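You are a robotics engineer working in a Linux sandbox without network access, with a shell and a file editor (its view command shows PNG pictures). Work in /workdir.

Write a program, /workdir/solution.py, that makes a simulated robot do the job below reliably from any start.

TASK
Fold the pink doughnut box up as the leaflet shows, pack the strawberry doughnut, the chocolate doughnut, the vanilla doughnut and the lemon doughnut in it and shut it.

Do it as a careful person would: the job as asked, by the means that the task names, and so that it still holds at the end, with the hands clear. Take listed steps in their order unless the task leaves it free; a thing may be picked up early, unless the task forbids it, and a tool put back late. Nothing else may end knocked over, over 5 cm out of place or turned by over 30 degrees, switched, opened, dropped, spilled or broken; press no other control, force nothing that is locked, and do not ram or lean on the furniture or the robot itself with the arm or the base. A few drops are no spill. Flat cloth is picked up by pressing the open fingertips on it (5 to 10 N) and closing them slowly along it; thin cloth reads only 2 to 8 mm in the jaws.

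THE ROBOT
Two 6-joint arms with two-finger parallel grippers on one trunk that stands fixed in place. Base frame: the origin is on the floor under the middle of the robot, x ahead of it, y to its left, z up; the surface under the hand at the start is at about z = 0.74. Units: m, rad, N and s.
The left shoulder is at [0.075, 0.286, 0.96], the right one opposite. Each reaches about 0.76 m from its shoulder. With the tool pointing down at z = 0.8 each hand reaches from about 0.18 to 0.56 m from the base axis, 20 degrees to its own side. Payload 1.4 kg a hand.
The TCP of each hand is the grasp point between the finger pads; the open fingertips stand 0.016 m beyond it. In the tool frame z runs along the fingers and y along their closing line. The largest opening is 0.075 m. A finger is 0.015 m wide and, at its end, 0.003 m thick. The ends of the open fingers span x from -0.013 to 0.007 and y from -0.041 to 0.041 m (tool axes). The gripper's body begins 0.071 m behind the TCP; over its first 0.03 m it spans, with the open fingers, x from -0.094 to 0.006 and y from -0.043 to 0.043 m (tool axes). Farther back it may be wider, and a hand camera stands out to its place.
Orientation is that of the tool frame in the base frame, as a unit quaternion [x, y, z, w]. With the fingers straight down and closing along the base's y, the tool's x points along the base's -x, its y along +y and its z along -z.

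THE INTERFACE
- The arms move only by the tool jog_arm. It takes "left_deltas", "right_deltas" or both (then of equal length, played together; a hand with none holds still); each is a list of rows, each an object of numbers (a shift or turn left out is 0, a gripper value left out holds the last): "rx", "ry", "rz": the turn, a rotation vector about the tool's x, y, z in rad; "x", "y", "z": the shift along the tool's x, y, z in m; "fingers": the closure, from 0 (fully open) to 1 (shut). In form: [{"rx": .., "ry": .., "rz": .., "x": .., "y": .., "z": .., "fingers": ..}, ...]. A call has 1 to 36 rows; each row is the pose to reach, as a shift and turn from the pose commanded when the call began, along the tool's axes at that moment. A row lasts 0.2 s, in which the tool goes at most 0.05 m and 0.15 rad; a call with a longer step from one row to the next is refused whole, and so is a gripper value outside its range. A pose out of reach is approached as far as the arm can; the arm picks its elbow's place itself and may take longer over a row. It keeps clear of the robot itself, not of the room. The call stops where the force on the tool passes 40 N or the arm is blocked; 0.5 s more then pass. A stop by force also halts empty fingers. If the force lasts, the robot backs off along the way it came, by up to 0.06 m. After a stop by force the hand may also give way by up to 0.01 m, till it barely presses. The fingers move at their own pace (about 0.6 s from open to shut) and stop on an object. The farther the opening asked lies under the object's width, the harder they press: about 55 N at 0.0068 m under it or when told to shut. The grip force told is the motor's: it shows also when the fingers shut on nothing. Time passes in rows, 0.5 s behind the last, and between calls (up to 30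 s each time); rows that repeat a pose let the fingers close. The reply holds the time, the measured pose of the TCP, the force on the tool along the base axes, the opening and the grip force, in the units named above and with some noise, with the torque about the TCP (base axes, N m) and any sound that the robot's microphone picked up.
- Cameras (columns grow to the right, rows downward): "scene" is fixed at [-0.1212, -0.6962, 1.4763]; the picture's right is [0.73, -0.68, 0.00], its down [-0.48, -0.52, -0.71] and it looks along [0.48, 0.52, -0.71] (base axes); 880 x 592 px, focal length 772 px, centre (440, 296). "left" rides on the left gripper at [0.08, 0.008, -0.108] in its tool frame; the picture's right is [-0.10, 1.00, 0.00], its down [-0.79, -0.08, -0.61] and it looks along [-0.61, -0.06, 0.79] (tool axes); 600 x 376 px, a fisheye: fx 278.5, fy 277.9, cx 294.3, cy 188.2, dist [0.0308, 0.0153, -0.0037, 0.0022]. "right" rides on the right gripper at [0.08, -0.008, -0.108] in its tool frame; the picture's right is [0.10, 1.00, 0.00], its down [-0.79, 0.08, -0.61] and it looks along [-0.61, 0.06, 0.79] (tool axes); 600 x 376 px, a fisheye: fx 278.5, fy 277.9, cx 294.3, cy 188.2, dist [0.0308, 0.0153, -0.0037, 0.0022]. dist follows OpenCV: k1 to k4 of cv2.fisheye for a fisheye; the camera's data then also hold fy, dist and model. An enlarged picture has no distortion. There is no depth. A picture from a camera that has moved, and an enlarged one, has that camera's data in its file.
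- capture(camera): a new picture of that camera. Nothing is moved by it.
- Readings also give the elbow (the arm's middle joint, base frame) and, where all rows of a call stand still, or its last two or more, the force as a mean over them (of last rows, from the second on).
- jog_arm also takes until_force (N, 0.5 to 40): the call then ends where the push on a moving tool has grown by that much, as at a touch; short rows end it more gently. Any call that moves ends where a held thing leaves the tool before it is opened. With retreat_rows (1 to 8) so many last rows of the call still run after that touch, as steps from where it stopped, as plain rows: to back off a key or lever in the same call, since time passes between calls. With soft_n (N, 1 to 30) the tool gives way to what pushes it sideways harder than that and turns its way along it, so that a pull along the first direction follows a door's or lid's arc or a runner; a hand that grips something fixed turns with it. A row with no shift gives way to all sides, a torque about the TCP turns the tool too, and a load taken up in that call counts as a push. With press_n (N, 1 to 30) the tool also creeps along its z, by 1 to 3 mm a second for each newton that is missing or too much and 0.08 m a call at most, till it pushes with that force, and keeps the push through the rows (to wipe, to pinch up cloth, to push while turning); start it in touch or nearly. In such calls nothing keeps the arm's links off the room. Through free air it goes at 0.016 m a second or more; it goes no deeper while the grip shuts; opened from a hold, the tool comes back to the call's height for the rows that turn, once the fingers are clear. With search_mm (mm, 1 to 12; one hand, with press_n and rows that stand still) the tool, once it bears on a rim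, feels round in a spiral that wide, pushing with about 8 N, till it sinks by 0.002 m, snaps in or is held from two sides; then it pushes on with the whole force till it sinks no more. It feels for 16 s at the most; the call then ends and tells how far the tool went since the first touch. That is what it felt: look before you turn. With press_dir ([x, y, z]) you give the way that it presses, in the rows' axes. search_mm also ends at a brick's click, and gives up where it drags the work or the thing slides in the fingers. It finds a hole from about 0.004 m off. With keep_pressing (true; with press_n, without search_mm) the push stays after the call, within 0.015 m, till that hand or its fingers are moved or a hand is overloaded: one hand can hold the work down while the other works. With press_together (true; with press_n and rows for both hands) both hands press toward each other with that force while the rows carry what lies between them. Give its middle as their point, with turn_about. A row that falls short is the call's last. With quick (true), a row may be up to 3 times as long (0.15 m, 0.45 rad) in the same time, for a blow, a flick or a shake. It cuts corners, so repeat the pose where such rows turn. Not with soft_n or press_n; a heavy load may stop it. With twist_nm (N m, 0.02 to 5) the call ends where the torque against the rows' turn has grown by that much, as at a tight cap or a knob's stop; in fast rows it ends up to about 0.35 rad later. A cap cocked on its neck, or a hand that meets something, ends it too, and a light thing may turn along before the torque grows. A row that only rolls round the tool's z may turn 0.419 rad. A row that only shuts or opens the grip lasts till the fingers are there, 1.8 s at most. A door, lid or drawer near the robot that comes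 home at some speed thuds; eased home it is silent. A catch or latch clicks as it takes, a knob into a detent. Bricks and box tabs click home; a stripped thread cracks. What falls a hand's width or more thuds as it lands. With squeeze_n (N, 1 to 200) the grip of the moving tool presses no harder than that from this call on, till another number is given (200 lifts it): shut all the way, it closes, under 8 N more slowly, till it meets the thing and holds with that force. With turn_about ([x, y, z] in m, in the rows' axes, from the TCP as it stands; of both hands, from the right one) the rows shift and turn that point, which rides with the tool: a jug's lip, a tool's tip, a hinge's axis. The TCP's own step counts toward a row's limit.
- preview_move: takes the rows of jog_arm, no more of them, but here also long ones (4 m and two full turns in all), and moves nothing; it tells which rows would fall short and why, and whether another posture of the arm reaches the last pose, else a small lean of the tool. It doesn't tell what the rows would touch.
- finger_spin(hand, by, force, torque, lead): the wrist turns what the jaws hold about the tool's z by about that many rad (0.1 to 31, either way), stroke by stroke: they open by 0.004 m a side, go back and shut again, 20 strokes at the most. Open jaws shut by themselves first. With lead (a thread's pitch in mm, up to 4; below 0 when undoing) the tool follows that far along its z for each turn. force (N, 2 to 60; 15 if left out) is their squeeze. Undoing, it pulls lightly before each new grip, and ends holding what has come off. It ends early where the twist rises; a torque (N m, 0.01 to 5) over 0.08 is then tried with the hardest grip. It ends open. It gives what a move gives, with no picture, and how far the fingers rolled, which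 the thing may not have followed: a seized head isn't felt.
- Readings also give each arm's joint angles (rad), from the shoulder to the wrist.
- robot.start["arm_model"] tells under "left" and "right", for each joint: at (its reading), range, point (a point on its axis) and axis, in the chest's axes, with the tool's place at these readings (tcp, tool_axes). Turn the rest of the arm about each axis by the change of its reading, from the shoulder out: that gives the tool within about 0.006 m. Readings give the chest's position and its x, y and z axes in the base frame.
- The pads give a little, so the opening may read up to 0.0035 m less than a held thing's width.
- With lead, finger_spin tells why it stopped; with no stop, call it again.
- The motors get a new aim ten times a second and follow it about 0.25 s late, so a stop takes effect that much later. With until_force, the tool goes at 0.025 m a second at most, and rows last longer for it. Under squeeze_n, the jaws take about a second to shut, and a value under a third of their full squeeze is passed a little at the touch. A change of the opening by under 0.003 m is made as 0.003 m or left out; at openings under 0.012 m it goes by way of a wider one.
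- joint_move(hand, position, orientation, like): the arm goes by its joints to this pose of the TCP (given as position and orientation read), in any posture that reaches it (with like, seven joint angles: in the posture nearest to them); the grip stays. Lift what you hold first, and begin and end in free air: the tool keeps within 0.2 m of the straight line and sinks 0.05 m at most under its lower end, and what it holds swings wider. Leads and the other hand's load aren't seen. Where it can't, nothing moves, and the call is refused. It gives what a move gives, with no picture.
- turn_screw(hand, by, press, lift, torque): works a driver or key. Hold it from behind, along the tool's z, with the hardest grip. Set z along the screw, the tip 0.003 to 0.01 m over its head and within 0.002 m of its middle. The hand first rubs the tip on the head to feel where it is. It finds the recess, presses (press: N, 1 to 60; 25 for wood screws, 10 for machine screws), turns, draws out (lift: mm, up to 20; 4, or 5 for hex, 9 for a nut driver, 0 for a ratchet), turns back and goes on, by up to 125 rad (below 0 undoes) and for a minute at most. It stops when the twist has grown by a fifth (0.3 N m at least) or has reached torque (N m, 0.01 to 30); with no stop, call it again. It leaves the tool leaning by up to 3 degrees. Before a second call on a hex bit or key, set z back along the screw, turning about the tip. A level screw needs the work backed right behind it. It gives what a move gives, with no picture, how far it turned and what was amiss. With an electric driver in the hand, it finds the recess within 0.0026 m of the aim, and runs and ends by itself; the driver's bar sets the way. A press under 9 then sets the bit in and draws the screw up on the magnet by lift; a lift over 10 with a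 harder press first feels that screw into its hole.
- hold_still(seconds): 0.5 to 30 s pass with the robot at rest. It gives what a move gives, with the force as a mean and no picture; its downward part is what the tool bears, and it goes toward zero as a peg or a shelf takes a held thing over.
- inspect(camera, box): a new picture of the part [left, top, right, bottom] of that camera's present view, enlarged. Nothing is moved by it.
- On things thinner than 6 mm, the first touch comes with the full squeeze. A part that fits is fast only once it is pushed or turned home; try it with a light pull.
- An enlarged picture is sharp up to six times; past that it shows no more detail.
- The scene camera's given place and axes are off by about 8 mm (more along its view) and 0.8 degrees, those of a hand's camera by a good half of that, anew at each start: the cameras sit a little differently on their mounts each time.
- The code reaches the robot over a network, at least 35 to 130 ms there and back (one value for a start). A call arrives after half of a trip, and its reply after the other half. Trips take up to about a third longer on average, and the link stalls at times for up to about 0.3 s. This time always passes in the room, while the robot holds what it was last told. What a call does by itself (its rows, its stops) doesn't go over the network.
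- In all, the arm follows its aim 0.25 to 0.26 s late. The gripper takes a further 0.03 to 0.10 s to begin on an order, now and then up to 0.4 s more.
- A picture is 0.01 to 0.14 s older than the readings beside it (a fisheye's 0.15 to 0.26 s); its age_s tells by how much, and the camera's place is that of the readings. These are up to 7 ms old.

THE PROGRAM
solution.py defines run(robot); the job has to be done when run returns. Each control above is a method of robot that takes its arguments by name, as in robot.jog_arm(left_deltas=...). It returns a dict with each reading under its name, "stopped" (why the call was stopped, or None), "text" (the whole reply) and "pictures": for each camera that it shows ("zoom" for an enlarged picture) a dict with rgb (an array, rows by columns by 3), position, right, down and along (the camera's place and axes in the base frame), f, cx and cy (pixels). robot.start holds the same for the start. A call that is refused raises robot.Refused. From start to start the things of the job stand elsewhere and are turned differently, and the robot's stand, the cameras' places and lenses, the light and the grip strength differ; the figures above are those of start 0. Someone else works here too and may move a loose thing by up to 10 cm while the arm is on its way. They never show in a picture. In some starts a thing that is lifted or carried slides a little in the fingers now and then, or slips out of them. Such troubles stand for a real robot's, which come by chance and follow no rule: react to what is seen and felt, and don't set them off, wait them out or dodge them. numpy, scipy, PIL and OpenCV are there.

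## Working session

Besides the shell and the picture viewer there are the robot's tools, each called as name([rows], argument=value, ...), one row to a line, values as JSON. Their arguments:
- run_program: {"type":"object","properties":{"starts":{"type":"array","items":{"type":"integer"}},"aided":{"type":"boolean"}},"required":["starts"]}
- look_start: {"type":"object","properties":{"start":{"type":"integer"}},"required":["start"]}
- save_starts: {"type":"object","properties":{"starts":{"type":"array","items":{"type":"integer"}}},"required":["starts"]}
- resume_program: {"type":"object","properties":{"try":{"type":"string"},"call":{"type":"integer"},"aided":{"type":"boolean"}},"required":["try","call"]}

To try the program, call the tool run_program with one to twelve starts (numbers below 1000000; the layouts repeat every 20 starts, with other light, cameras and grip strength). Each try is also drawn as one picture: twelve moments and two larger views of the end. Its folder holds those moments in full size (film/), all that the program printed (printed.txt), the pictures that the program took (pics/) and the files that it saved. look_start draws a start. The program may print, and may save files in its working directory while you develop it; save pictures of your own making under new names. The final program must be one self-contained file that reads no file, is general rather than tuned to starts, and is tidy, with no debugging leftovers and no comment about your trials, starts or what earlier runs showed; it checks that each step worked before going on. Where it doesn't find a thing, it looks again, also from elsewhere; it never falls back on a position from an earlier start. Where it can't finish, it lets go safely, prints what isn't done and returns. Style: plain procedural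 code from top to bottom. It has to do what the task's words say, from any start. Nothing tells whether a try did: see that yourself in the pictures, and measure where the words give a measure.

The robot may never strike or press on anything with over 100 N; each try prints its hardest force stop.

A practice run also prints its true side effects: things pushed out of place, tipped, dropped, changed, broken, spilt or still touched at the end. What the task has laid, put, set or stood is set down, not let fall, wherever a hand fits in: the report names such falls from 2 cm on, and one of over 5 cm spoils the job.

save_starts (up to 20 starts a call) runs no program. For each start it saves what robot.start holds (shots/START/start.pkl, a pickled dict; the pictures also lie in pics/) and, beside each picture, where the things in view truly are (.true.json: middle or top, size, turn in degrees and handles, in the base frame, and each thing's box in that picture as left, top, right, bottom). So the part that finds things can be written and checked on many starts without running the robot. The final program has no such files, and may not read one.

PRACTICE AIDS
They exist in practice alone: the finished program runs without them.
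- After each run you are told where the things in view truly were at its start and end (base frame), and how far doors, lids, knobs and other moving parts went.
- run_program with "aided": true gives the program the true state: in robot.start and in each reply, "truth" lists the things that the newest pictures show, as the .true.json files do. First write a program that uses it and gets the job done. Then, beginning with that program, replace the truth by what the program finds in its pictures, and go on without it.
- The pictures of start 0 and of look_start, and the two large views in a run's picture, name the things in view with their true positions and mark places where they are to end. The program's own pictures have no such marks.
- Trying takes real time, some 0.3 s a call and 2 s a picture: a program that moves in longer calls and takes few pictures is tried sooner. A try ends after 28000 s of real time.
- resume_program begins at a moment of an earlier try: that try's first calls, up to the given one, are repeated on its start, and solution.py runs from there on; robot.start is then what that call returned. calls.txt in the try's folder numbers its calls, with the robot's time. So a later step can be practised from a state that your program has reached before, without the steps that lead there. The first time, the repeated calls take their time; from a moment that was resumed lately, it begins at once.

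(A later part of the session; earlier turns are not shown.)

```bash
cd /workdir && cat src/e_move.py src/i_lid.py src/k_shut.py
```

```text
# ---------------------------------------------------------------- moving

OPEN, PINCH = 0.075, 0.001


def tool_pose(point, fingers, front, spot=(0.0, 0.0, TIP)):
    """The tool frame with this spot of it at the point, its z along `fingers` and its x toward `front`."""
    z = unit(fingers)
    y = unit(np.cross(z, front))
    R = np.column_stack([np.cross(y, z), y, z])
    return frame(R, np.asarray(point) - R @ spot)


def friction(load):
    """How far the aim has to lead each joint to move it."""
    return np.array([4, 5, 5, 12, 13, 10]) / 1000 + np.array([0, 1.8, 2.6, 2, 0, 0]) * np.abs(load) / 1000


def aims_for(S, hand, poses, pushes=None):
    """The joint aims that lead the soft arm along these true frames, with these pushes."""
    bias, scale = S["drag"][hand]
    way, before, aims = S["way"][hand], true_joints(S, hand), []
    for k, T in enumerate(poses):
        q = joints_for(hand, T)
        way = np.clip(way + (q - before) / 0.003, -1, 1)
        before = q
        S["push"][hand] = np.zeros(3) if pushes is None else pushes[k]
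        torques = push_torques(hand, q, S["push"][hand])
        load = weight_torques(hand, q) - torques
        aims.append(q - joint_errors(arm_errors(S, hand), load, 0.01 * way) + bias
                    + 0.9 * way * scale * friction(load) + torques / STIFFNESS)
    S["way"][hand] = way
    return aims


def short_steps(S, aims):
    """The rows of joint aims, with more between them where a step is too long: (number of the row, aims)."""
    steps, last = [], {hand: S["aim"][hand] for hand in aims}
    for k in range(max(len(rows) for rows in aims.values())):
        goal = {hand: np.clip(rows[min(k, len(rows) - 1)], JOINT_LOW, JOINT_HIGH) for hand, rows in aims.items()}
        moves = [untwist(inverse(forward(hand, last[hand])) @ forward(hand, goal[hand])) for hand in aims]
        parts = int(max(max(np.linalg.norm(v[:3]) / 0.042, np.linalg.norm(v[3:]) / 0.135) for v in moves)) + 1
        steps += [(k, {hand: last[hand] + (goal[hand] - last[hand]) * (i + 1) / parts for hand in aims})
                  for i in range(parts)]
        last = goal
    return steps


def jog(S, steps, widths, **options):
    """One call of jog_arm with these steps."""
    deltas = {}
    for hand in steps[0][1]:
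        back = inverse(forward(hand, S["aim"][hand]))
        rows = deltas[hand + "_deltas"] = []
        for k, goal in steps:
            rows.append(dict(zip(("x", "y", "z", "rx", "ry", "rz"), untwist(back @ forward(hand, goal[hand])).tolist())))
            if hand in widths:
                S["aimed width"][hand] = widths[hand][min(k, len(widths[hand]) - 1)]
                rows[-1]["fingers"] = float(np.clip(1 - S["aimed width"][hand] / OPEN, 0, 1))
        S["aim"][hand] = steps[-1][1][hand]
    reply = S["robot"].jog_arm(**deltas, **options)
    note_readings(S, reply)
    S["clicks"] += str(reply.get("heard")).count("click")
    return reply


def play(S, aims, widths=None, **options):
    """Send joint aims and openings row by row; goes on after a grip has lost its touch, but after no other stop."""
    widths = {hand: np.ravel(values) for hand, values in (widths or {}).items()}
    steps = short_steps(S, aims)
    while steps:
        reply = jog(S, steps[:36], widths, **options)
        if not reply["stopped"] and "out of reach" not in reply["text"]:
            steps = steps[36:]
            continue
        wanted, lost = dict(S["aim"]), HANDS if reply["stopped"] else list(steps[0][1])
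        S["astray"].update(lost)
        S["aim"].update({hand: S["q"][hand].copy() for hand in lost})
        slip = re.search(r"row (\d+).*left the tool", str(reply["stopped"]))
        if not slip:
            for hand in lost:
                S["way"][hand], S["push"][hand] = np.zeros(6), np.zeros(3)
            return False
        steps = steps[min(int(slip[1]), len(steps)) - 1:]
        rest = short_steps(S, {hand: [goal.get(hand, wanted[hand]) for _, goal in steps] for hand in HANDS})
        steps = [(steps[k][0], goal) for k, goal in rest]
    return True


def wait(S, seconds):
    note_readings(S, S["robot"].hold_still(seconds=seconds))


def between(A, B, count):
    """Frames from A, left out, to B; the fingertip goes straight."""
    spin = untwist(inverse(A) @ B)[3:]
    a, b = tip_of(A), tip_of(B)
    poses = []
    for share in np.arange(1, count + 1) / count:
        R = A[:3, :3] @ cv2.Rodrigues(spin * share)[0]
        poses.append(frame(R, a + share * (b - a) - TIP * R[:, 2]))
    return poses


def follow(S, hand, poses, width=None, pushes=None, rest=1, **options):
    aims = aims_for(S, hand, poses, pushes)
    return play(S, {hand: aims + aims[-1:] * rest}, None if width is None else {hand: width}, **options)


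def lead(S, hand, poses, widths, most=16):
    """Go from frame to frame against unknown forces: after each, the push grows by what the soft arm gave way."""
    push = S["push"][hand][:3]
    for T, width in zip(poses, np.broadcast_to(widths, len(poses))):
        if not follow(S, hand, [T], width, [push], rest=0):
            return False
        J = np.array([push_torques(hand, S["q"][hand], e) for e in np.eye(3)])
        give = J / STIFFNESS @ J.T + 0.0007 * np.eye(3)
        push = push + 0.6 * np.linalg.solve(give, tip_of(T) - tip_of(true_tool(S, hand)))
        push = push * min(1.0, most / np.linalg.norm(push))
    return True


def glide(S, hand, T, width=None, speed=0.08, rest=2):
    """Go straight to a true frame."""
    now = true_tool(S, hand)
    v = untwist(inverse(now) @ T)
    count = int(max(np.linalg.norm(v[:3]) / (0.2 * speed), np.linalg.norm(v[3:]) / 0.1)) + 1
    return follow(S, hand, between(now, T, count), width, rest=rest)


def arc(hand, A, B):
    """Frames from A, left out, to B, on the way that the joints take evenly."""
    a, b = joints_for(hand, A), joints_for(hand, B)
    v = untwist(inverse(A) @ B)
    count = int(max(np.linalg.norm(v[:3]) / 0.035, np.linalg.norm(v[3:]) / 0.12, np.abs(b - a).max() / 0.12)) + 1
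    return [forward(hand, a + (b - a) * (k + 1) / count) for k in range(count)]


def raised(T, height):
    """The frame lifted till its fingertips are this high over the table."""
    return shifted(T, max(0.0, TABLE + height - tip_of(T)[2]) * UP)


def travel(S, hand, T, width=None, height=0.09):
    """Go up to this height, across, and down to a true frame; tells whether the hand got there."""
    for _ in range(2):
        if hand in S["astray"]:
            withdraw(S, hand)
        now = true_tool(S, hand)
        up, over = raised(now, height), raised(T, height)
        rise, fall = (int(np.linalg.norm(B[:3, 3] - A[:3, 3]) / 0.025 + 0.9) for A, B in ((now, up), (over, T)))
        across = [raised(F, height) for F in arc(hand, up, over)]
        poses = between(now, up, rise) + across + between(over, T, fall + 1)
        widths = width if width is None or not rise else [S["aimed width"][hand]] * rise + [width]
        if follow(S, hand, poses, widths, rest=2) and np.linalg.norm(tip_of(true_tool(S, hand)) - tip_of(T)) < 0.012:
            learn_friction(S, hand)
            return True
        print('travel missed by', 1000 * (tip_of(true_tool(S, hand)) - tip_of(T)), S['reply']['text'][:200])  #dev
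        S["astray"].add(hand)
    return False


def learn_friction(S, hand):
    """Fit the friction to how far the joints lag behind their aims after a free move."""
    q, way = S["q"][hand], S["way"][hand]
    bias, scale = S["drag"][hand]
    size = friction(weight_torques(hand, q))
    miss = (S["aim"][hand] - q - bias - way * scale * size) * (np.abs(way) > 0.99)
    S["drag"][hand] = np.array([bias + 0.15 * miss, np.clip(scale + 0.15 * miss * way / size, 0.4, 2.0)])


def settle(S, hand, T, within=0.0012, tries=3):
    """Correct the aim, in free air, till the fingertip is where this frame has it."""
    for _ in range(tries):
        if np.linalg.norm(tip_of(true_tool(S, hand)) - tip_of(T)) < within:
            return True
        q, lead = S["q"][hand], S["aim"][hand] - S["q"][hand]
        miss = joints_for(hand, T) - true_joints(S, hand)
        bias, scale = S["drag"][hand]
        way = np.sign(miss)
        needed = bias + 0.9 * way * scale * friction(weight_torques(hand, q))
        aim = q + miss + way * np.maximum(way * lead, way * needed)
        moves = np.abs(miss) > 0.0015
        S["way"][hand] = np.where(moves, way, S["way"][hand])
        play(S, {hand: [np.where(moves, aim, S["aim"][hand])] * 2})
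    return False


def find_aim(S, hand):
    """After a stop, in free air: make the arm's aim a known one again."""
    reply = S["reply"]
    try:
        note_readings(S, S["robot"].joint_move(hand=hand, position=list(reply[hand + "_position"]),
                                               orientation=list(reply[hand + "_orientation"]),
                                               like=list(reply[hand + "_joint angles"])))
        S["aim"][hand] = backward(hand, tool_read(reply, hand))[0]
    except S["robot"].Refused:
        step = np.array([0.02, -0.06, -0.05, 0.04, 0.04, 0.04])
        for _ in range(2):
            home, lags = S["aim"][hand].copy(), []
            for aim in (home + step, home):
                play(S, {hand: [aim] * 3})
                lags.append(S["q"][hand] - aim)
            S["aim"][hand] = home + np.mean(lags, axis=0) + S["drag"][hand][0]
    S["way"][hand] = np.zeros(6)
    S["astray"].discard(hand)


def withdraw(S, hand, width=None, distance=0.06):
    """Ease off, draw the fingers back along themselves, and find the aim again if a stop lost it."""
    T = true_tool(S, hand)
    back = unit(UP - T[:3, 2])
    poses = [T] + [shifted(T, share * distance * back) for share in (0.05, 0.2, 0.5, 1.0)]
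    follow(S, hand, poses, width, pushes=[0.4 * S["push"][hand]] + [np.zeros(3)] * 4)
    if hand in S["astray"]:
        find_aim(S, hand)


# ---------------------------------------------------------------- the back wall, the lid's wings and its flap

# The right fingertips' y and z in mm: under the flap and up with the lid, down behind it, and up with the back wall.
LID_SWEEP = np.array([(-382, 2), (-348, 2), (-347, 25), (-343, 55), (-330, 95), (-305, 140), (-265, 178), (-215, 195),
                      (-195, 145), (-180, 85), (-165, 30), (-156, 6), (-144, 4)], float)
BACK_SWEEP = np.array([(-134, 4), (-130, 12), (-128, 22), (-123, 29), (-116, 33), (-107, 35), (-99, 35), (-94, 35)], float)
LID_LEAVE = np.array([(-94, 35), (-115, 32), (-160, 30), (-220, 50), (-285, 80)], float)
# Grips on a wing: the camera's side, the hand's slant, and the angle at which the inner finger meets the lid.
WING_GRIPS = ((1, 15, 125), (1, 20, 135), (1, 30, 148), (1, 42, 156), (-1, 0, 125), (-1, 12, 146), (-1, 20, 153),
              (-1, 28, 156))


def behind_box(S, y, z):
    """The shut right hand behind the box (in mm); far back it leans toward the near side as well, to spare its reach."""
    aside = np.interp(y, (-300, -200), (0.75, 0.15))
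    return box_frame(S) @ tool_pose((0, y / 1000, z / 1000), leaning(47, (-aside, -1)), (-1, aside, 0))


def tip_box(S, T, degrees, push):
    """With the left hand at T on the front wall, tip the box's rear up."""
    B = box_frame(S)
    poses = [swing(apply(B, (0, 0.098, 0)), B[:3, 0], -np.radians(d)) @ T for d in degrees]
    return follow(S, "left", poses, pushes=[np.array(push, float)] * len(poses), rest=2)


def raise_back(S):
    """Tip the box so that the right hand gets under the lid and the back wall, and push that up against the ears."""
    way = LID_SWEEP
    if degrees_of(S, "back") + degrees_of(S, "lid") > 25:
        behind = 1000 * apply(panel_frames(crease_angles(S))["lid"], PANELS["flap"]["point"])[1] - 45
        way = np.r_[[(behind, 30), ((behind - 156) / 2, 20)], LID_SWEEP[-2:]]
    if not travel(S, "right", behind_box(S, way[0, 0], 35), 0.0, height=lid_top(S) + 0.04):
        return False
    box_may_have_moved(S, 0.003)
    fit_box(S, "right", take(S, "right"), 8)
    compare(S, 'behind')  #dev
    T = true_tool(S, "left")
    tip_box(S, T, (0, 0, 2, 4, 6, 8), (0, 0, -12))
    angles(S, 'tipped', ('front', 'back', 'lid', 'flap'))  #dev
    glide(S, "right", behind_box(S, *way[0]), rest=0)
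    follow(S, "right", [behind_box(S, *station) for station in halved(way)], rest=0)
    angles(S, 'under', ('front', 'back', 'lid', 'flap')); print(tip(S, 'right'))  #dev
    lead(S, "right", [behind_box(S, *station) for station in BACK_SWEEP[:3]], 0.0, most=6)
    tip_box(S, T, (6, 4, 2, 0, -1), (0, -3, -22))
    angles(S, 'level', ('front', 'back', 'lid', 'flap')); print(tip(S, 'right'))  #dev
    lead(S, "right", [behind_box(S, *station) for station in BACK_SWEEP[[3, 4, 5, 6, 7, 7]]], 0.0, most=11)
    wait(S, CREASE_TIME)
    angles(S, 'up', ('front', 'back', 'lid', 'flap')); print(tip(S, 'right'), S['push']['right']); snap(S, (0, -0.15, 0.03), 0.22)  #dev
    follow(S, "right", [behind_box(S, *station) for station in halved(LID_LEAVE)])
    angles(S, 'rest', ('front', 'back', 'lid', 'flap'))  #dev
    expect_crease(S, "back", 40, 8)
    expect_crease(S, "lid", 26, 8)
    return True


def lid_top(S):
    """How high over the table the fingertips pass clear of the lid and its flap."""
    F = panel_frames(crease_angles(S))
    return max(apply(F[name], (0, y, 0))[2] for name, y in (("lid", -0.327), ("flap", -0.366))) + 0.025


def view_lid(S, *panels):
    """Look at the raised lid from above the box."""
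    for name, doubt in (("back", 8), ("lid", 8), ("flap", 4)):
        expect_crease(S, name, degrees_of(S, name), doubt)
    for x, y in ((-0.05, -0.08), (-0.08, -0.12), (-0.02, -0.05)):
        T = box_frame(S) @ tool_pose((x, y, lid_top(S)), -UP, (-1, 0, 0))
        travel(S, "right", T, 0.04, height=lid_top(S))
        box_may_have_moved(S, 0.003)
        seen = look(S, "right", "lid", *panels)
        compare(S, 'lid back ' + ' '.join(panels))  #dev
        if seen:
            return True
    return False


def supposing(S, place=None, lean=0.0):
    """The estimate with the box at another place, or the lid leaning more; where that lies flat, the back wall gives."""
    other = {**S, "x": S["x"].copy()}
    if place is not None:
        other["x"][BOX_AT:BOX_AT + 3] = place
    lid = degrees_of(S, "lid") + lean
    other["x"][CREASE_AT + CREASES.index("lid")] = np.radians(max(lid, 0.0))
    other["x"][CREASE_AT + CREASES.index("back")] += np.radians(min(lid, 0.0))
    return other


def lid_grip(S, name, side, slant, degrees):
    """Jaws on the faces of a wing or of the flap, from above; side is as for an ear, slant leans the hand's top."""
    F, a = crease_frame(S, name, degrees), np.radians(slant)
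    if name == "flap":
        return F @ tool_pose((0.013, 0.01, 0), (-np.cos(a), np.sin(a), 0), (0, -1, 0), (-0.003, 0, TIP))
    up = 1 if name == "near wing" else -1
    return F @ tool_pose((0.03, up * 0.058, 0), (-np.sin(a), -up * np.cos(a), 0), (side, 0, 0), (-0.003, 0, TIP))


def roll_poses(S, name, side, slant, lean, turns):
    """The grips along a roll, in whose first part the lid's lean changes by so much."""
    shares = np.minimum(1.5 * (turns - turns[0]) / (turns[-1] - turns[0]), 1)
    return [lid_grip(supposing(S, lean=share * lean), name, side, slant, d) for share, d in zip(shares, turns)]


def plan_roll(S, name):
    """The way to turn a wing or the flap farthest: the box's place, the grip, the lid's lean and the angles."""
    now, (x, y, yaw), plans = degrees_of(S, name), S["x"][BOX_AT:BOX_AT + 3], []
    places = [(x, y, yaw), (0.345, y, 0.0), (0.345, y, -0.17), (0.33, y, -0.3)]
    if name != "far wing":
        places += [(0.37, y, 0.17), (0.37, y, -0.17)]
    grips, leans = WING_GRIPS, (0, 15, -15)
    if name == "flap":
        grips, leans = ((1, 15, 142), (1, 22, 128)), (-degrees_of(S, "lid") - 9,)
    for (moves, place), (side, slant, most), lean in product(enumerate(places), grips, leans):
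        there = supposing(S, place)
        starts = [d for d in now + np.arange(0, 31, 6) if at_ease("right", lid_grip(there, name, side, slant, d))]
        if starts and starts[0] + 20 < most:
            turns = np.linspace(starts[0], most, 16)
            fits = [at_ease("right", T) for T in roll_poses(there, name, side, slant, lean, turns)]
            count = (fits + [False]).index(False)
            last = turns[count - 1]
            worth = last if name == "flap" or last > 148 else 0.8 * min(last, 108) + 0.2 * last
            worth -= 0.3 * (starts[0] - now) + 4 * bool(moves) + 10 * abs(place[2]) + 2 * bool(lean)
            plans.append((worth, place, (name, side, slant, lean, turns), count))
    return max(plans, key=lambda plan: plan[0])[1:] if plans else None


def roll_lid_part(S, name):
    """Take a wing or the flap by its faces, turn it far inward, let its crease set, and let go."""
    plan = plan_roll(S, name)
    if plan is None:
        return False
    place, roll, count = plan
    side, slant, _, turns = roll[1:]
    print(name, np.round(place, 3).tolist(), roll[1:4], turns[0], turns[count - 1])  #dev
    if np.abs(place - S["x"][BOX_AT:BOX_AT + 3]).max() > 0.002:
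        drag_box(S, "left", place)
        view_lid(S)
    now = degrees_of(S, name)
    width = 0.04 + 0.0004 * (turns[0] - now)

    def open_grip(depth):
        T = lid_grip(S, name, side, slant, turns[0])
        middle = tip_of(lid_grip(S, name, side, slant, (now + turns[0]) / 2))
        return shifted(T, middle - tip_of(T) + depth * T[:3, 2])

    if not travel(S, "right", open_grip(-0.055), width, height=lid_top(S)):
        return False
    box_may_have_moved(S, 0.002)
    fit_box(S, "right", take(S, "right"), 8)
    compare(S, name + ' lid')  #dev
    poses = roll_poses(S, *roll)[:count]
    if (glide(S, "right", open_grip(-0.035), rest=0) and glide(S, "right", open_grip(0), rest=1)
            and follow(S, "right", between(open_grip(0), poses[0], 4), np.linspace(width, PINCH, 5)[1:], rest=2)
            and S["width"]["right"] > 0.0012):
        trace(S, 'gripped', name)  #dev
        rest = kept(turns[count - 1] - 4)
        if follow(S, "right", poses):
            wait(S, CREASE_TIME)
            trace(S, 'rolled', name); take(S, 'right')  #dev
            follow(S, "right", poses[min(np.searchsorted(turns, rest), count - 1):][::-1], rest=0)
        expect_crease(S, name, max(now, rest), 8)
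    T = true_tool(S, "right")
    follow(S, "right", [T] * 2 + [T @ frame(p=(0, 0, -d)) for d in (0.01, 0.025, 0.045, 0.06)], (0.015, 0.036), rest=0)
    return True


def fold_lid_parts(S):
    """Fold both wings square to the lid and the flap nearly so, while the left hand holds the front wall."""
    for name, degrees in (("far wing", 85), ("near wing", 85), ("flap", 76)):
        for attempt in range(6):
            if view_lid(S, name) and degrees_of(S, name) >= degrees:
                break
            if attempt == 5 or not roll_lid_part(S, name):
                return False
    return True


# ---------------------------------------------------------------- shutting the lid

EDGE_SLANT, EDGE_END = np.radians(44), np.array([-0.01, 0.0, TIP])


def edge_pose(S, point, degrees, facing):
    """The fingers' slanted edges, their end at this point of the box, rising at an angle from the way to the back."""
    a = np.radians(degrees)
    along, normal = np.array([0, -np.cos(a), np.sin(a)]), facing * np.array([0, np.sin(a), np.cos(a)])
    return box_frame(S) @ tool_pose(point, np.sin(EDGE_SLANT) * normal - np.cos(EDGE_SLANT) * along, -normal, EDGE_END)


def lid_pusher(S, back, degrees, overlap, gap=0.0):
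    """The right fingers' edges on the lid's crease, with the back wall so far up, their ends so far below it."""
    crease = apply(panel_frames({"back": np.radians(back)})["back"], PANELS["lid"]["point"])
    a = np.radians(degrees)
    point = crease - overlap * np.array([0, -np.cos(a), np.sin(a)]) - (gap + 0.002) * np.array([0, np.sin(a), np.cos(a)])
    return edge_pose(S, point, degrees, 1)


def backstop_pose(S):
    return box_frame(S) @ tool_pose((-0.02, 0.103, 0.0), leaning(18, (0, 1)), (-1, 0, 0))


def tuck_pose(S, y, z=0.057):
    return edge_pose(S, (0.0, y, z), 100, -1)


def shut_lid(S):
    """Push the back wall up and the lid down against the left hand as a stop; that hand then tucks the flap in."""
    N = ('back', 'lid', 'flap', 'near wing', 'far wing')  #dev
    travel(S, "left", shifted(backstop_pose(S), (0, 0.01, 0.075)), 0.0)
    box_may_have_moved(S, 0.003)
    look(S, "left")
    compare(S, 'stop')  #dev
    hold_down(S, "left", backstop_pose(S), 0.0, 15)
    view_lid(S)
    back, ahead = degrees_of(S, "back"), box_frame(S)[:3, 1]
    behind = apply(panel_frames(crease_angles(S))["lid"], PANELS["flap"]["point"])[1] - 0.055
    if not travel(S, "right", edge_pose(S, (0, behind, 0.035), 106, 1), 0.05, height=lid_top(S)):
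        return False
    glide(S, "right", lid_pusher(S, back, 106, 0.014, 0.005), rest=0)
    angles(S, 'behind', N); print(tip(S, 'right'), tip(S, 'left'))  #dev
    shares = np.r_[np.linspace(0, 1, 7)[1:], 1, 1]
    lead(S, "right", [lid_pusher(S, back + share * (90 - back), 106, 0.014 + 0.011 * share, -0.006 * share)
                      for share in shares], 0.05, most=8)
    angles(S, 'up', N); print(tip(S, 'right', EDGE_END), tip(S, 'left'), S['push']['right']); snap(S, (0, -0.05, 0.05), 0.2)  #dev
    crease = apply(panel_frames({"back": np.pi / 2})["back"], PANELS["lid"]["point"])
    T = lid_pusher(S, 90, 106, 0.025)
    gone = (tip_of(true_tool(S, "right")) - tip_of(T)) @ ahead
    print('gone', gone)  #dev

    def push_lid(turns):
        pushes = [6 * ahead - np.interp(d, (106, 150), (2, 10)) * UP for d in turns]
        return follow(S, "right", [shifted(lid_pusher(S, 90, d, 0.025), gone * ahead) for d in turns], pushes=pushes)

    for a, b in ((106, 125), (125, 138), (138, 150), (150, 162)):
        push_lid(np.linspace(a, b, 5)[1:])
        angles(S, b, N); print(tip(S, 'right', EDGE_END))  #dev
    snap(S, (0, 0, 0.05), 0.15)  #dev
    withdraw(S, "left", distance=0.03)
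    travel(S, "left", tuck_pose(S, 0.135, 0.062), 0.05, height=0.06)
    for name, degrees, doubt in (("back", 88, 1.5), ("lid", 74, 6)):
        expect_crease(S, name, degrees, doubt)
    box_may_have_moved(S, 0.004)
    look(S, "left", "lid")
    compare(S, 'lid flap back')  #dev
    glide(S, "left", tuck_pose(S, 0.105), rest=0)
    lead(S, "left", [tuck_pose(S, y) for y in (0.096, 0.088, 0.083, 0.083)], 0.05, most=4)
    angles(S, 'tucked', N); print(tip(S, 'left', EDGE_END), S['push']['left']); take(S, 'left')  #dev
    push_lid(np.linspace(162, 175, 6)[1:])
    angles(S, 'in', N); print(tip(S, 'right', EDGE_END)); take(S, 'left')  #dev
    glide(S, "left", tuck_pose(S, 0.16, 0.07))
    push_lid(np.linspace(175, 187, 5)[1:])
    wait(S, CREASE_TIME)
    angles(S, 'down', N); print(tip(S, 'right', EDGE_END)); take(S, 'left'); snap(S, (0, 0, 0.05), 0.15)  #dev
    T = true_tool(S, "right")
    follow(S, "right", [T] + [shifted(T, z * UP) for z in (0.005, 0.02, 0.05, 0.08)], pushes=[-3 * UP] + [0 * UP] * 4)
    wait(S, 3)
    angles(S, 'free', N); take(S, 'left')  #dev
    return True
```

```bash
cd /workdir && cat src/d_see.py
```

```text
# ---------------------------------------------------------------- seeing the box

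def project(picture, points):
    """Pixels of points that are given in the camera's frame."""
    x, y, z = points[..., 0], points[..., 1], points[..., 2]
    if picture.get("model") == "fisheye":
        r = np.hypot(x, y) + 1e-12
        t = np.arctan2(r, z)
        scale = t * np.polyval(np.r_[picture["dist"][::-1], 1.0], np.minimum(t, 1.5) ** 2) / r
    else:
        scale = 1 / np.maximum(z, 1e-3)
    return np.stack([picture["cx"] - 0.5 + picture["f"] * scale * x,
                     picture["cy"] - 0.5 + picture.get("fy", picture["f"]) * scale * y], axis=-1)


def rays(picture, pixels):
    """The directions of these pixels in the camera's frame."""
    focal = picture["f"], picture.get("fy", picture["f"])
    flat = (pixels + 0.5 - (picture["cx"], picture["cy"])) / focal
    r = np.linalg.norm(flat, axis=-1, keepdims=True) + 1e-12
    t = np.arctan(r)
    if picture.get("model") == "fisheye":
        for _ in range(5):
            t = r / np.polyval(np.r_[picture["dist"][::-1], 1.0], t ** 2)
    return np.concatenate([np.sin(t) * flat / r, np.cos(t)], axis=-1)


def sample(image, pixels):
    """The image's values at these pixels, and zero outside."""
    pixels = np.clip(pixels, -100, 3000).astype(np.float32)
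    flat = pixels.reshape(len(pixels), -1, 2)
    return cv2.remap(image, flat[..., 0], flat[..., 1], cv2.INTER_LINEAR).reshape(pixels.shape[:-1])


def sides_of(outline):
    """The outward normals of a convex outline's sides, and how far out they lie."""
    edges = np.roll(outline, -1, axis=0) - outline
    normals = np.c_[edges[:, 1], -edges[:, 0]] / np.linalg.norm(edges, axis=1)[:, None]
    return normals, np.sum(outline * normals, axis=1)


def inside_outline(outline, points):
    normals, offsets = sides_of(outline)
    return np.all(points[..., :2] @ normals.T < offsets, axis=-1)


def is_cut(point, normal):
    """Whether the blank ends at this point of a piece's outline."""
    return not any(inside_outline(outline, point + 0.0002 * normal) for _, outline in PIECES)


def make_rim():
    """Points along the borders of both faces of each piece: panel, flat place, direction."""
    rim = []
    for name, outline in PIECES + [("floor", slot[::-1]) for slot in SLOTS]:
        for a, b in zip(outline, np.roll(outline, -1, axis=0)):
            count = int(np.linalg.norm(b - a) / 0.004)
            rim += [np.r_[list(PANELS).index(name), a + (b - a) * (k + 0.5) / count, z, unit(b - a), 0]
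                    for k in range(count) for z in (0, CARD)]
    rim = np.array(rim)
    return rim[:, 0].astype(int), rim[:, 1:4], rim[:, 4:7]


def make_slab(outline):
    """The planes that bound a piece of card: normals, offsets, and which of them are cut edges."""
    normals, offsets = sides_of(outline)
    middles = (outline + np.roll(outline, -1, axis=0)) / 2
    return (np.r_[np.c_[normals, 0 * offsets], [UP, -UP]], np.r_[offsets, CARD, 0],
            np.array([is_cut(p, normal) for p, normal in zip(middles, normals)] + [False] * 2))


RIM_PANEL, RIM_POINT, RIM_WAY = make_rim()
SLABS = [(name, *make_slab(outline)) for name, outline in PIECES]
CARRIES = np.eye(len(PANELS), dtype=bool)
for _child, _panel in enumerate(PANELS.values()):
    if _panel["parent"]:
        CARRIES[:, _child] |= CARRIES[:, list(PANELS).index(_panel["parent"])]


def cast_rays(frames, eye, points):
    """From the eye through the points: the share of the way to the first card met, and whether it shows pink."""
    share, pink = np.full(len(points), np.inf), np.zeros(len(points), bool)
    for name, normals, offsets, cut in SLABS:
        start, way = apply(inverse(frames[name]), eye), (points - eye) @ frames[name][:3, :3]
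        slope = way @ normals.T + 1e-12
        t = (offsets - normals @ start) / slope
        enter = np.where(slope < 0, t, 0.0)
        near = enter.max(axis=1)
        meets = (near > 0) & (near < np.minimum(share, np.where(slope > 0, t, np.inf).min(axis=1)))
        shows = ~cut[enter.argmax(axis=1)]
        if name == "floor":
            for slot in SLOTS:
                shows &= ~inside_outline(slot, start + near[:, None] * way)
        share[meets], pink[meets] = near[meets], shows[meets]
    return share, pink


def visible_rim(angles, eye, focal):
    """The rim points at which, seen from the eye, pink ends: their indices, and the way across to the other side."""
    frames = panel_frames(angles)
    F = np.array(list(frames.values()))[RIM_PANEL]
    point = np.einsum("nij,nj->ni", F[:, :3, :3], RIM_POINT) + F[:, :3, 3]
    distance = np.linalg.norm(eye - point, axis=1)
    across = np.cross(np.einsum("nij,nj->ni", F[:, :3, :3], RIM_WAY), (eye - point) / distance[:, None])
    size = np.linalg.norm(across, axis=1)
    chosen = np.flatnonzero((cast_rays(frames, eye, point)[0] > 1 - 0.0005 / distance) & (size > 0.25))
    point, across = point[chosen], across[chosen] / size[chosen, None]
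    strip = np.maximum(0.002, 2.4 * distance[chosen, None] / focal)
    a, b, c, d = (cast_rays(frames, eye, point + offset * across)[1] for offset in (-strip, -0.0005, 0.0005, strip))
    edge = (a == b) & (b != c) & (c == d)
    return chosen[edge], (across * np.where(a, 1, -1)[:, None])[edge]


def pinkness(picture):
    """How pink each pixel is, where the dark robot doesn't hide the view, and how bright each pixel is."""
    rgb = picture["rgb"].astype(np.float32)
    pink = cv2.GaussianBlur((rgb[..., 0] + rgb[..., 2]) / 2 - rgb[..., 1], (0, 0), 0.6)
    bright = cv2.GaussianBlur(rgb.max(axis=2), (0, 0), 1.0)
    card = np.median(bright[pink >= np.percentile(pink, 97)])
    dark = cv2.morphologyEx(np.uint8(bright < 0.42 * card), cv2.MORPH_OPEN, np.ones((7, 7)))
    seen = cv2.erode(1 - dark, np.ones((9, 9)), borderValue=0)
    return pink / np.percentile(pink, 97), seen.astype(np.float32), bright / card


def camera_model(S, camera, picture):
    """A function that gives the camera's true frame for an estimate."""
    if camera == "scene":
        return lambda x: camera_frame(picture) @ twist(x[SCENE_AT:SCENE_AT + 6])
    q = S["q"][camera]
    load, lead = load_and_lead(S, camera)

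    def true_frame(x):
        errors = x[ARM_AT[camera]:ARM_AT[camera] + 30]
        return forward(camera, q + joint_errors(errors, load, lead)) @ S["mount"][camera] @ twist(errors[6:12])
    return true_frame


def fit_box(S, camera, picture, reach=12):
    """Update the estimate by the card's edges in a picture; counts each panel's rim points: found, and in view."""
    pink, seen, _ = pinkness(picture)
    true_frame = camera_model(S, camera, picture)
    size = len(S["x"])
    shake = np.r_[[0.0005] * 3, [0.002] * 3] * (0.1 if camera == "scene" else 1.0)
    prior = np.linalg.inv(np.block([[S["P"], np.zeros((size, 6))], [np.zeros((6, size)), np.diag(shake ** 2)]]))
    guess = np.r_[S["x"], np.zeros(6)]
    x = guess.copy()
    own = range(SCENE_AT, SCENE_AT + 6) if camera == "scene" else range(ARM_AT[camera], ARM_AT[camera] + 30)
    placing = np.r_[own, BOX_AT:BOX_AT + 3, size:size + 6]

    def view(x):
        return inverse(true_frame(x) @ twist(x[size:])) @ on_table(*x[BOX_AT:BOX_AT + 3])

    for radius in [r for r in (40, 28, 18, 12, 8, 5, 3, 3) if r <= reach]:
        V = view(x)
        angles = dict(zip(CREASES, x[CREASE_AT:size]))
        rim, across = visible_rim(angles, inverse(V)[:3, 3], picture["f"])
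        panel, frames = RIM_PANEL[rim], V @ np.array(list(panel_frames(angles).values()))
        R = frames[panel, :3, :3]
        points = np.einsum("nij,nj->ni", R, RIM_POINT[rim]) + frames[panel, :3, 3]
        pixels = project(picture, points)
        slope = np.stack([project(picture, points + 1e-5 * e) - pixels for e in np.eye(3)], axis=-1) / 1e-5
        along = np.einsum("nij,njk,nk->ni", slope, R, RIM_WAY[rim])
        out = np.c_[along[:, 1], -along[:, 0]] / np.linalg.norm(along, axis=1)[:, None]
        out *= np.sign(np.einsum("ni,nij,nj->n", out, slope, across @ V[:3, :3].T))[:, None]
        steps = np.arange(-radius - 2, radius + 2.1, 0.5)
        line = pixels[:, None] + steps[None, :, None] * out[:, None]
        values, clear = sample(pink, line), sample(seen, line)
        fall = (values[:, :-4] - values[:, 4:]) * (clear[:, 2:-2] > 0.9)
        fall = (fall[:, :-2] + fall[:, 1:-1] + fall[:, 2:]) / 3
        steps = steps[3:-3]
        best = np.clip(np.argmax(fall * np.exp(-0.5 * (steps / radius) ** 2), axis=1), 1, len(steps) - 2)
        a, b, c = (fall[np.arange(len(best)), best + k] for k in (-1, 0, 1))
        miss = steps[best] + np.clip(0.25 * (a - c) / np.minimum(a - 2 * b + c, -1e-6), -0.5, 0.5)
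        shown = (clear[:, clear.shape[1] // 2] > 0.9) & (np.hypot(points[:, 0], points[:, 1]) < 2.2 * points[:, 2])
        inside = values[np.arange(len(best)), np.maximum(best - 1, 0)]
        found = shown & (inside > 0.2) & (b > 0.09 + 0.12 * inside)
        pull = np.einsum("ni,nij->nj", out, slope)
        J = np.zeros((len(points), size + 6))
        shifts = np.array([untwist(view(x + 1e-6 * np.eye(size + 6)[k]) @ inverse(V)) / 1e-6 for k in placing])
        J[:, placing] = np.c_[pull, np.cross(points, pull)] @ shifts.T
        for k, name in enumerate(CREASES):
            F = frames[k + 1]
            moves = np.cross(F[:3, :3] @ PANELS[name]["axis"], points - apply(F, PANELS[name]["point"]))
            J[:, CREASE_AT + k] = np.sum(pull * moves, axis=1) * CARRIES[k + 1, panel]
        step = np.zeros(size + 6)
        for scale in (radius, radius / 2, radius / 4, radius / 6, radius / 6):
            weight = found / (1 + ((miss - J @ step) / max(scale, 0.7)) ** 2) ** 2
            noise = max(0.7, scale) ** 2
            H = prior + J.T @ (J * weight[:, None]) / noise
            step = np.linalg.solve(H, J.T @ (weight * miss) / noise - prior @ (x - guess))
        x += step
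    S["x"], S["P"] = x[:size], np.linalg.inv(H)[:size, :size]
    found &= np.abs(miss - J @ step) < 1.4
    S["dbg"] = (pixels, found, shown, panel)  #dev
    return np.array([np.bincount(panel[chosen], minlength=len(PANELS)) for chosen in (found, shown)])


def share_found(counts, name="floor", least=30):
    """The share of the rim points in view that were found, on a panel and all that it carries."""
    found, shown = counts @ CARRIES[list(PANELS).index(name)]
    return found / max(shown, least)


def agreement(S, camera, picture):
    """How much of what the estimate expects to be pink is so, less how much of it isn't."""
    pink, seen, bright = (image[::3, ::3].ravel() for image in pinkness(picture))
    rows, columns = picture["rgb"].shape[:2]
    pixels = np.stack(np.meshgrid(np.arange(0, columns, 3), np.arange(0, rows, 3)), axis=-1).reshape(-1, 2)
    V = inverse(box_frame(S)) @ camera_model(S, camera, picture)(S["x"])
    expected = cast_rays(panel_frames(crease_angles(S)), V[:3, 3], apply(V, rays(picture, pixels)))[1]
    return np.sum(expected * seen * np.clip(pink / np.maximum(bright, 0.3) - 0.55, -0.25, 0.25))


def search_box(S, camera, picture, span, turns):
    """The place and turn, around the expected ones, at which the card's outline fits a picture best."""
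    pink, seen, _ = pinkness(picture)
    pink = cv2.GaussianBlur(np.clip(pink, 0, 1), (0, 0), 1.5)
    back = inverse(camera_model(S, camera, picture)(S["x"]))
    rim, across = visible_rim(crease_angles(S), inverse(back @ box_frame(S))[:3, 3], picture["f"])
    F = np.array(list(panel_frames(crease_angles(S)).values()))[RIM_PANEL[rim]]
    points = np.einsum("nij,nj->ni", F[:, :3, :3], RIM_POINT[rim]) + F[:, :3, 3]
    pairs = np.array([points - 0.008 * across, points + 0.008 * across])[:, ::len(rim) // 120 + 1]
    steps = np.arange(-span, span + 0.001, 0.008)
    shifts = np.stack(np.meshgrid(steps, steps, [0.0]), axis=-1).reshape(-1, 3)
    x, y, yaw = S["x"][BOX_AT:BOX_AT + 3]
    best = (-np.inf,)
    for angle in yaw + np.arange(-turns, turns + 0.01, 0.05):
        pixels = project(picture, apply(back, apply(on_table(x, y, angle), pairs) + shifts[:, None, None]))
        values, clear = sample(pink, pixels), sample(seen, pixels).min(axis=1)
        scores = np.sum(clear * (values[:, 0] - values[:, 1] - 0.25), axis=1)
        best = max(best, (scores.max(), *(shifts[scores.argmax(), :2] + (x, y)), angle))
    return best[1:]


def take(S, camera):
    return S["robot"].capture(camera=camera)["pictures"][camera]


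def best_fit(S, camera, picture, guesses):
    """Fit the picture from each guess, an estimate with its covariance, and keep the fit that agrees best."""
    fits = []
    for x, P in guesses:
        S["x"], S["P"] = x.copy(), P.copy()
        counts = fit_box(S, camera, picture, 28)
        fits.append((agreement(S, camera, picture), counts, S["x"], S["P"]))
    counts, S["x"], S["P"] = max(fits, key=lambda fit: fit[0])[1:]
    return counts


def other_angles(S, x, P, name):
    """Guesses that differ in the angle of one crease."""
    for degrees in range(0, 150, 10 if name in ("back", "lid") else 20):
        S["x"], S["P"] = x.copy(), P.copy()
        expect_crease(S, name, degrees, 12)
        yield S["x"], S["P"]


def look(S, camera, *panels, span=0.12, turns=0.5, picture=None):
    """Update the estimate by a picture, searching where it doesn't fit; tells if the box and these panels showed."""
    picture = picture or take(S, camera)
    x, P = S["x"].copy(), S["P"].copy()
    for attempt in ("near", "wide", "search"):
        if attempt == "wide":
            box_may_have_moved(S, 0.008)
        if attempt == "search":
            for k, (value, doubt) in enumerate(zip(search_box(S, camera, picture, span, turns), (0.01, 0.01, 0.05))):
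                expect(S, BOX_AT + k, value, doubt)
        guess = S["x"].copy(), S["P"].copy()
        counts = fit_box(S, camera, picture, 12 if attempt == "near" else 28)
        for name in panels:
            if share_found(counts, name, 8) < 0.7:
                counts = best_fit(S, camera, picture, [guess] + list(other_angles(S, *guess, name)))
                guess[0][CREASE_AT:] = S["x"][CREASE_AT:]
                attempt += ' ' + name  #dev
        S["share"] = '%s %.2f' % (attempt, share_found(counts)) + ''.join(' %d/%d' % tuple(counts @ CARRIES[list(PANELS).index(n)]) for n in panels)  #dev
        if share_found(counts) > 0.55:
            return all(share_found(counts, name, 8) > 0.5 for name in panels)
        S["x"], S["P"] = x.copy(), P.copy()
    return False


def fit_fingertips(S, hand):
    """Update the camera's mount by where the open or shut fingertips show."""
    picture = S["robot"].inspect(camera=hand, box=[200, 90, 400, 230])["pictures"]["zoom"]
    bright = picture["rgb"].max(axis=2)
    dark = cv2.morphologyEx(np.uint8(bright < 0.55 * np.median(bright[:280])), cv2.MORPH_OPEN, np.ones((5, 5)))
    labels = cv2.connectedComponents(dark)[1]
    half = S["width"][hand] / 2 + 0.002
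    at = ARM_AT[hand] + 6
    for y in ((-half, half) if half > 0.005 else (0.0,)):
        def pixel(mount):
            return project(picture, apply(inverse(S["mount"][hand] @ twist(mount)), (0.005, y, TIP)))
        mount = S["x"][at:at + 6]
        guess = pixel(mount)
        rows, columns = np.nonzero(np.isin(labels, np.setdiff1d(labels[-1], [0])))
        near = (np.abs(columns - guess[0]) < 60) & (np.abs(rows - guess[1]) < 70)
        if near.sum() < 200:
            return False
        top = rows[near].min()
        miss = np.array([columns[near & (rows < top + 6)].mean(), top]) - guess
        J = np.zeros((2, len(S["x"])))
        J[:, at:at + 6] = np.column_stack([(pixel(mount + 1e-6 * e) - guess) / 1e-6 for e in np.eye(6)])
        spread = J @ S["P"] @ J.T + 1.5 ** 2 * np.eye(2)
        if miss @ np.linalg.solve(spread, miss) > 25:
            return False
        gain = S["P"] @ J.T @ np.linalg.inv(spread)
        S["x"], S["P"] = S["x"] + gain @ miss, S["P"] - gain @ spread @ gain.T
    return True
```

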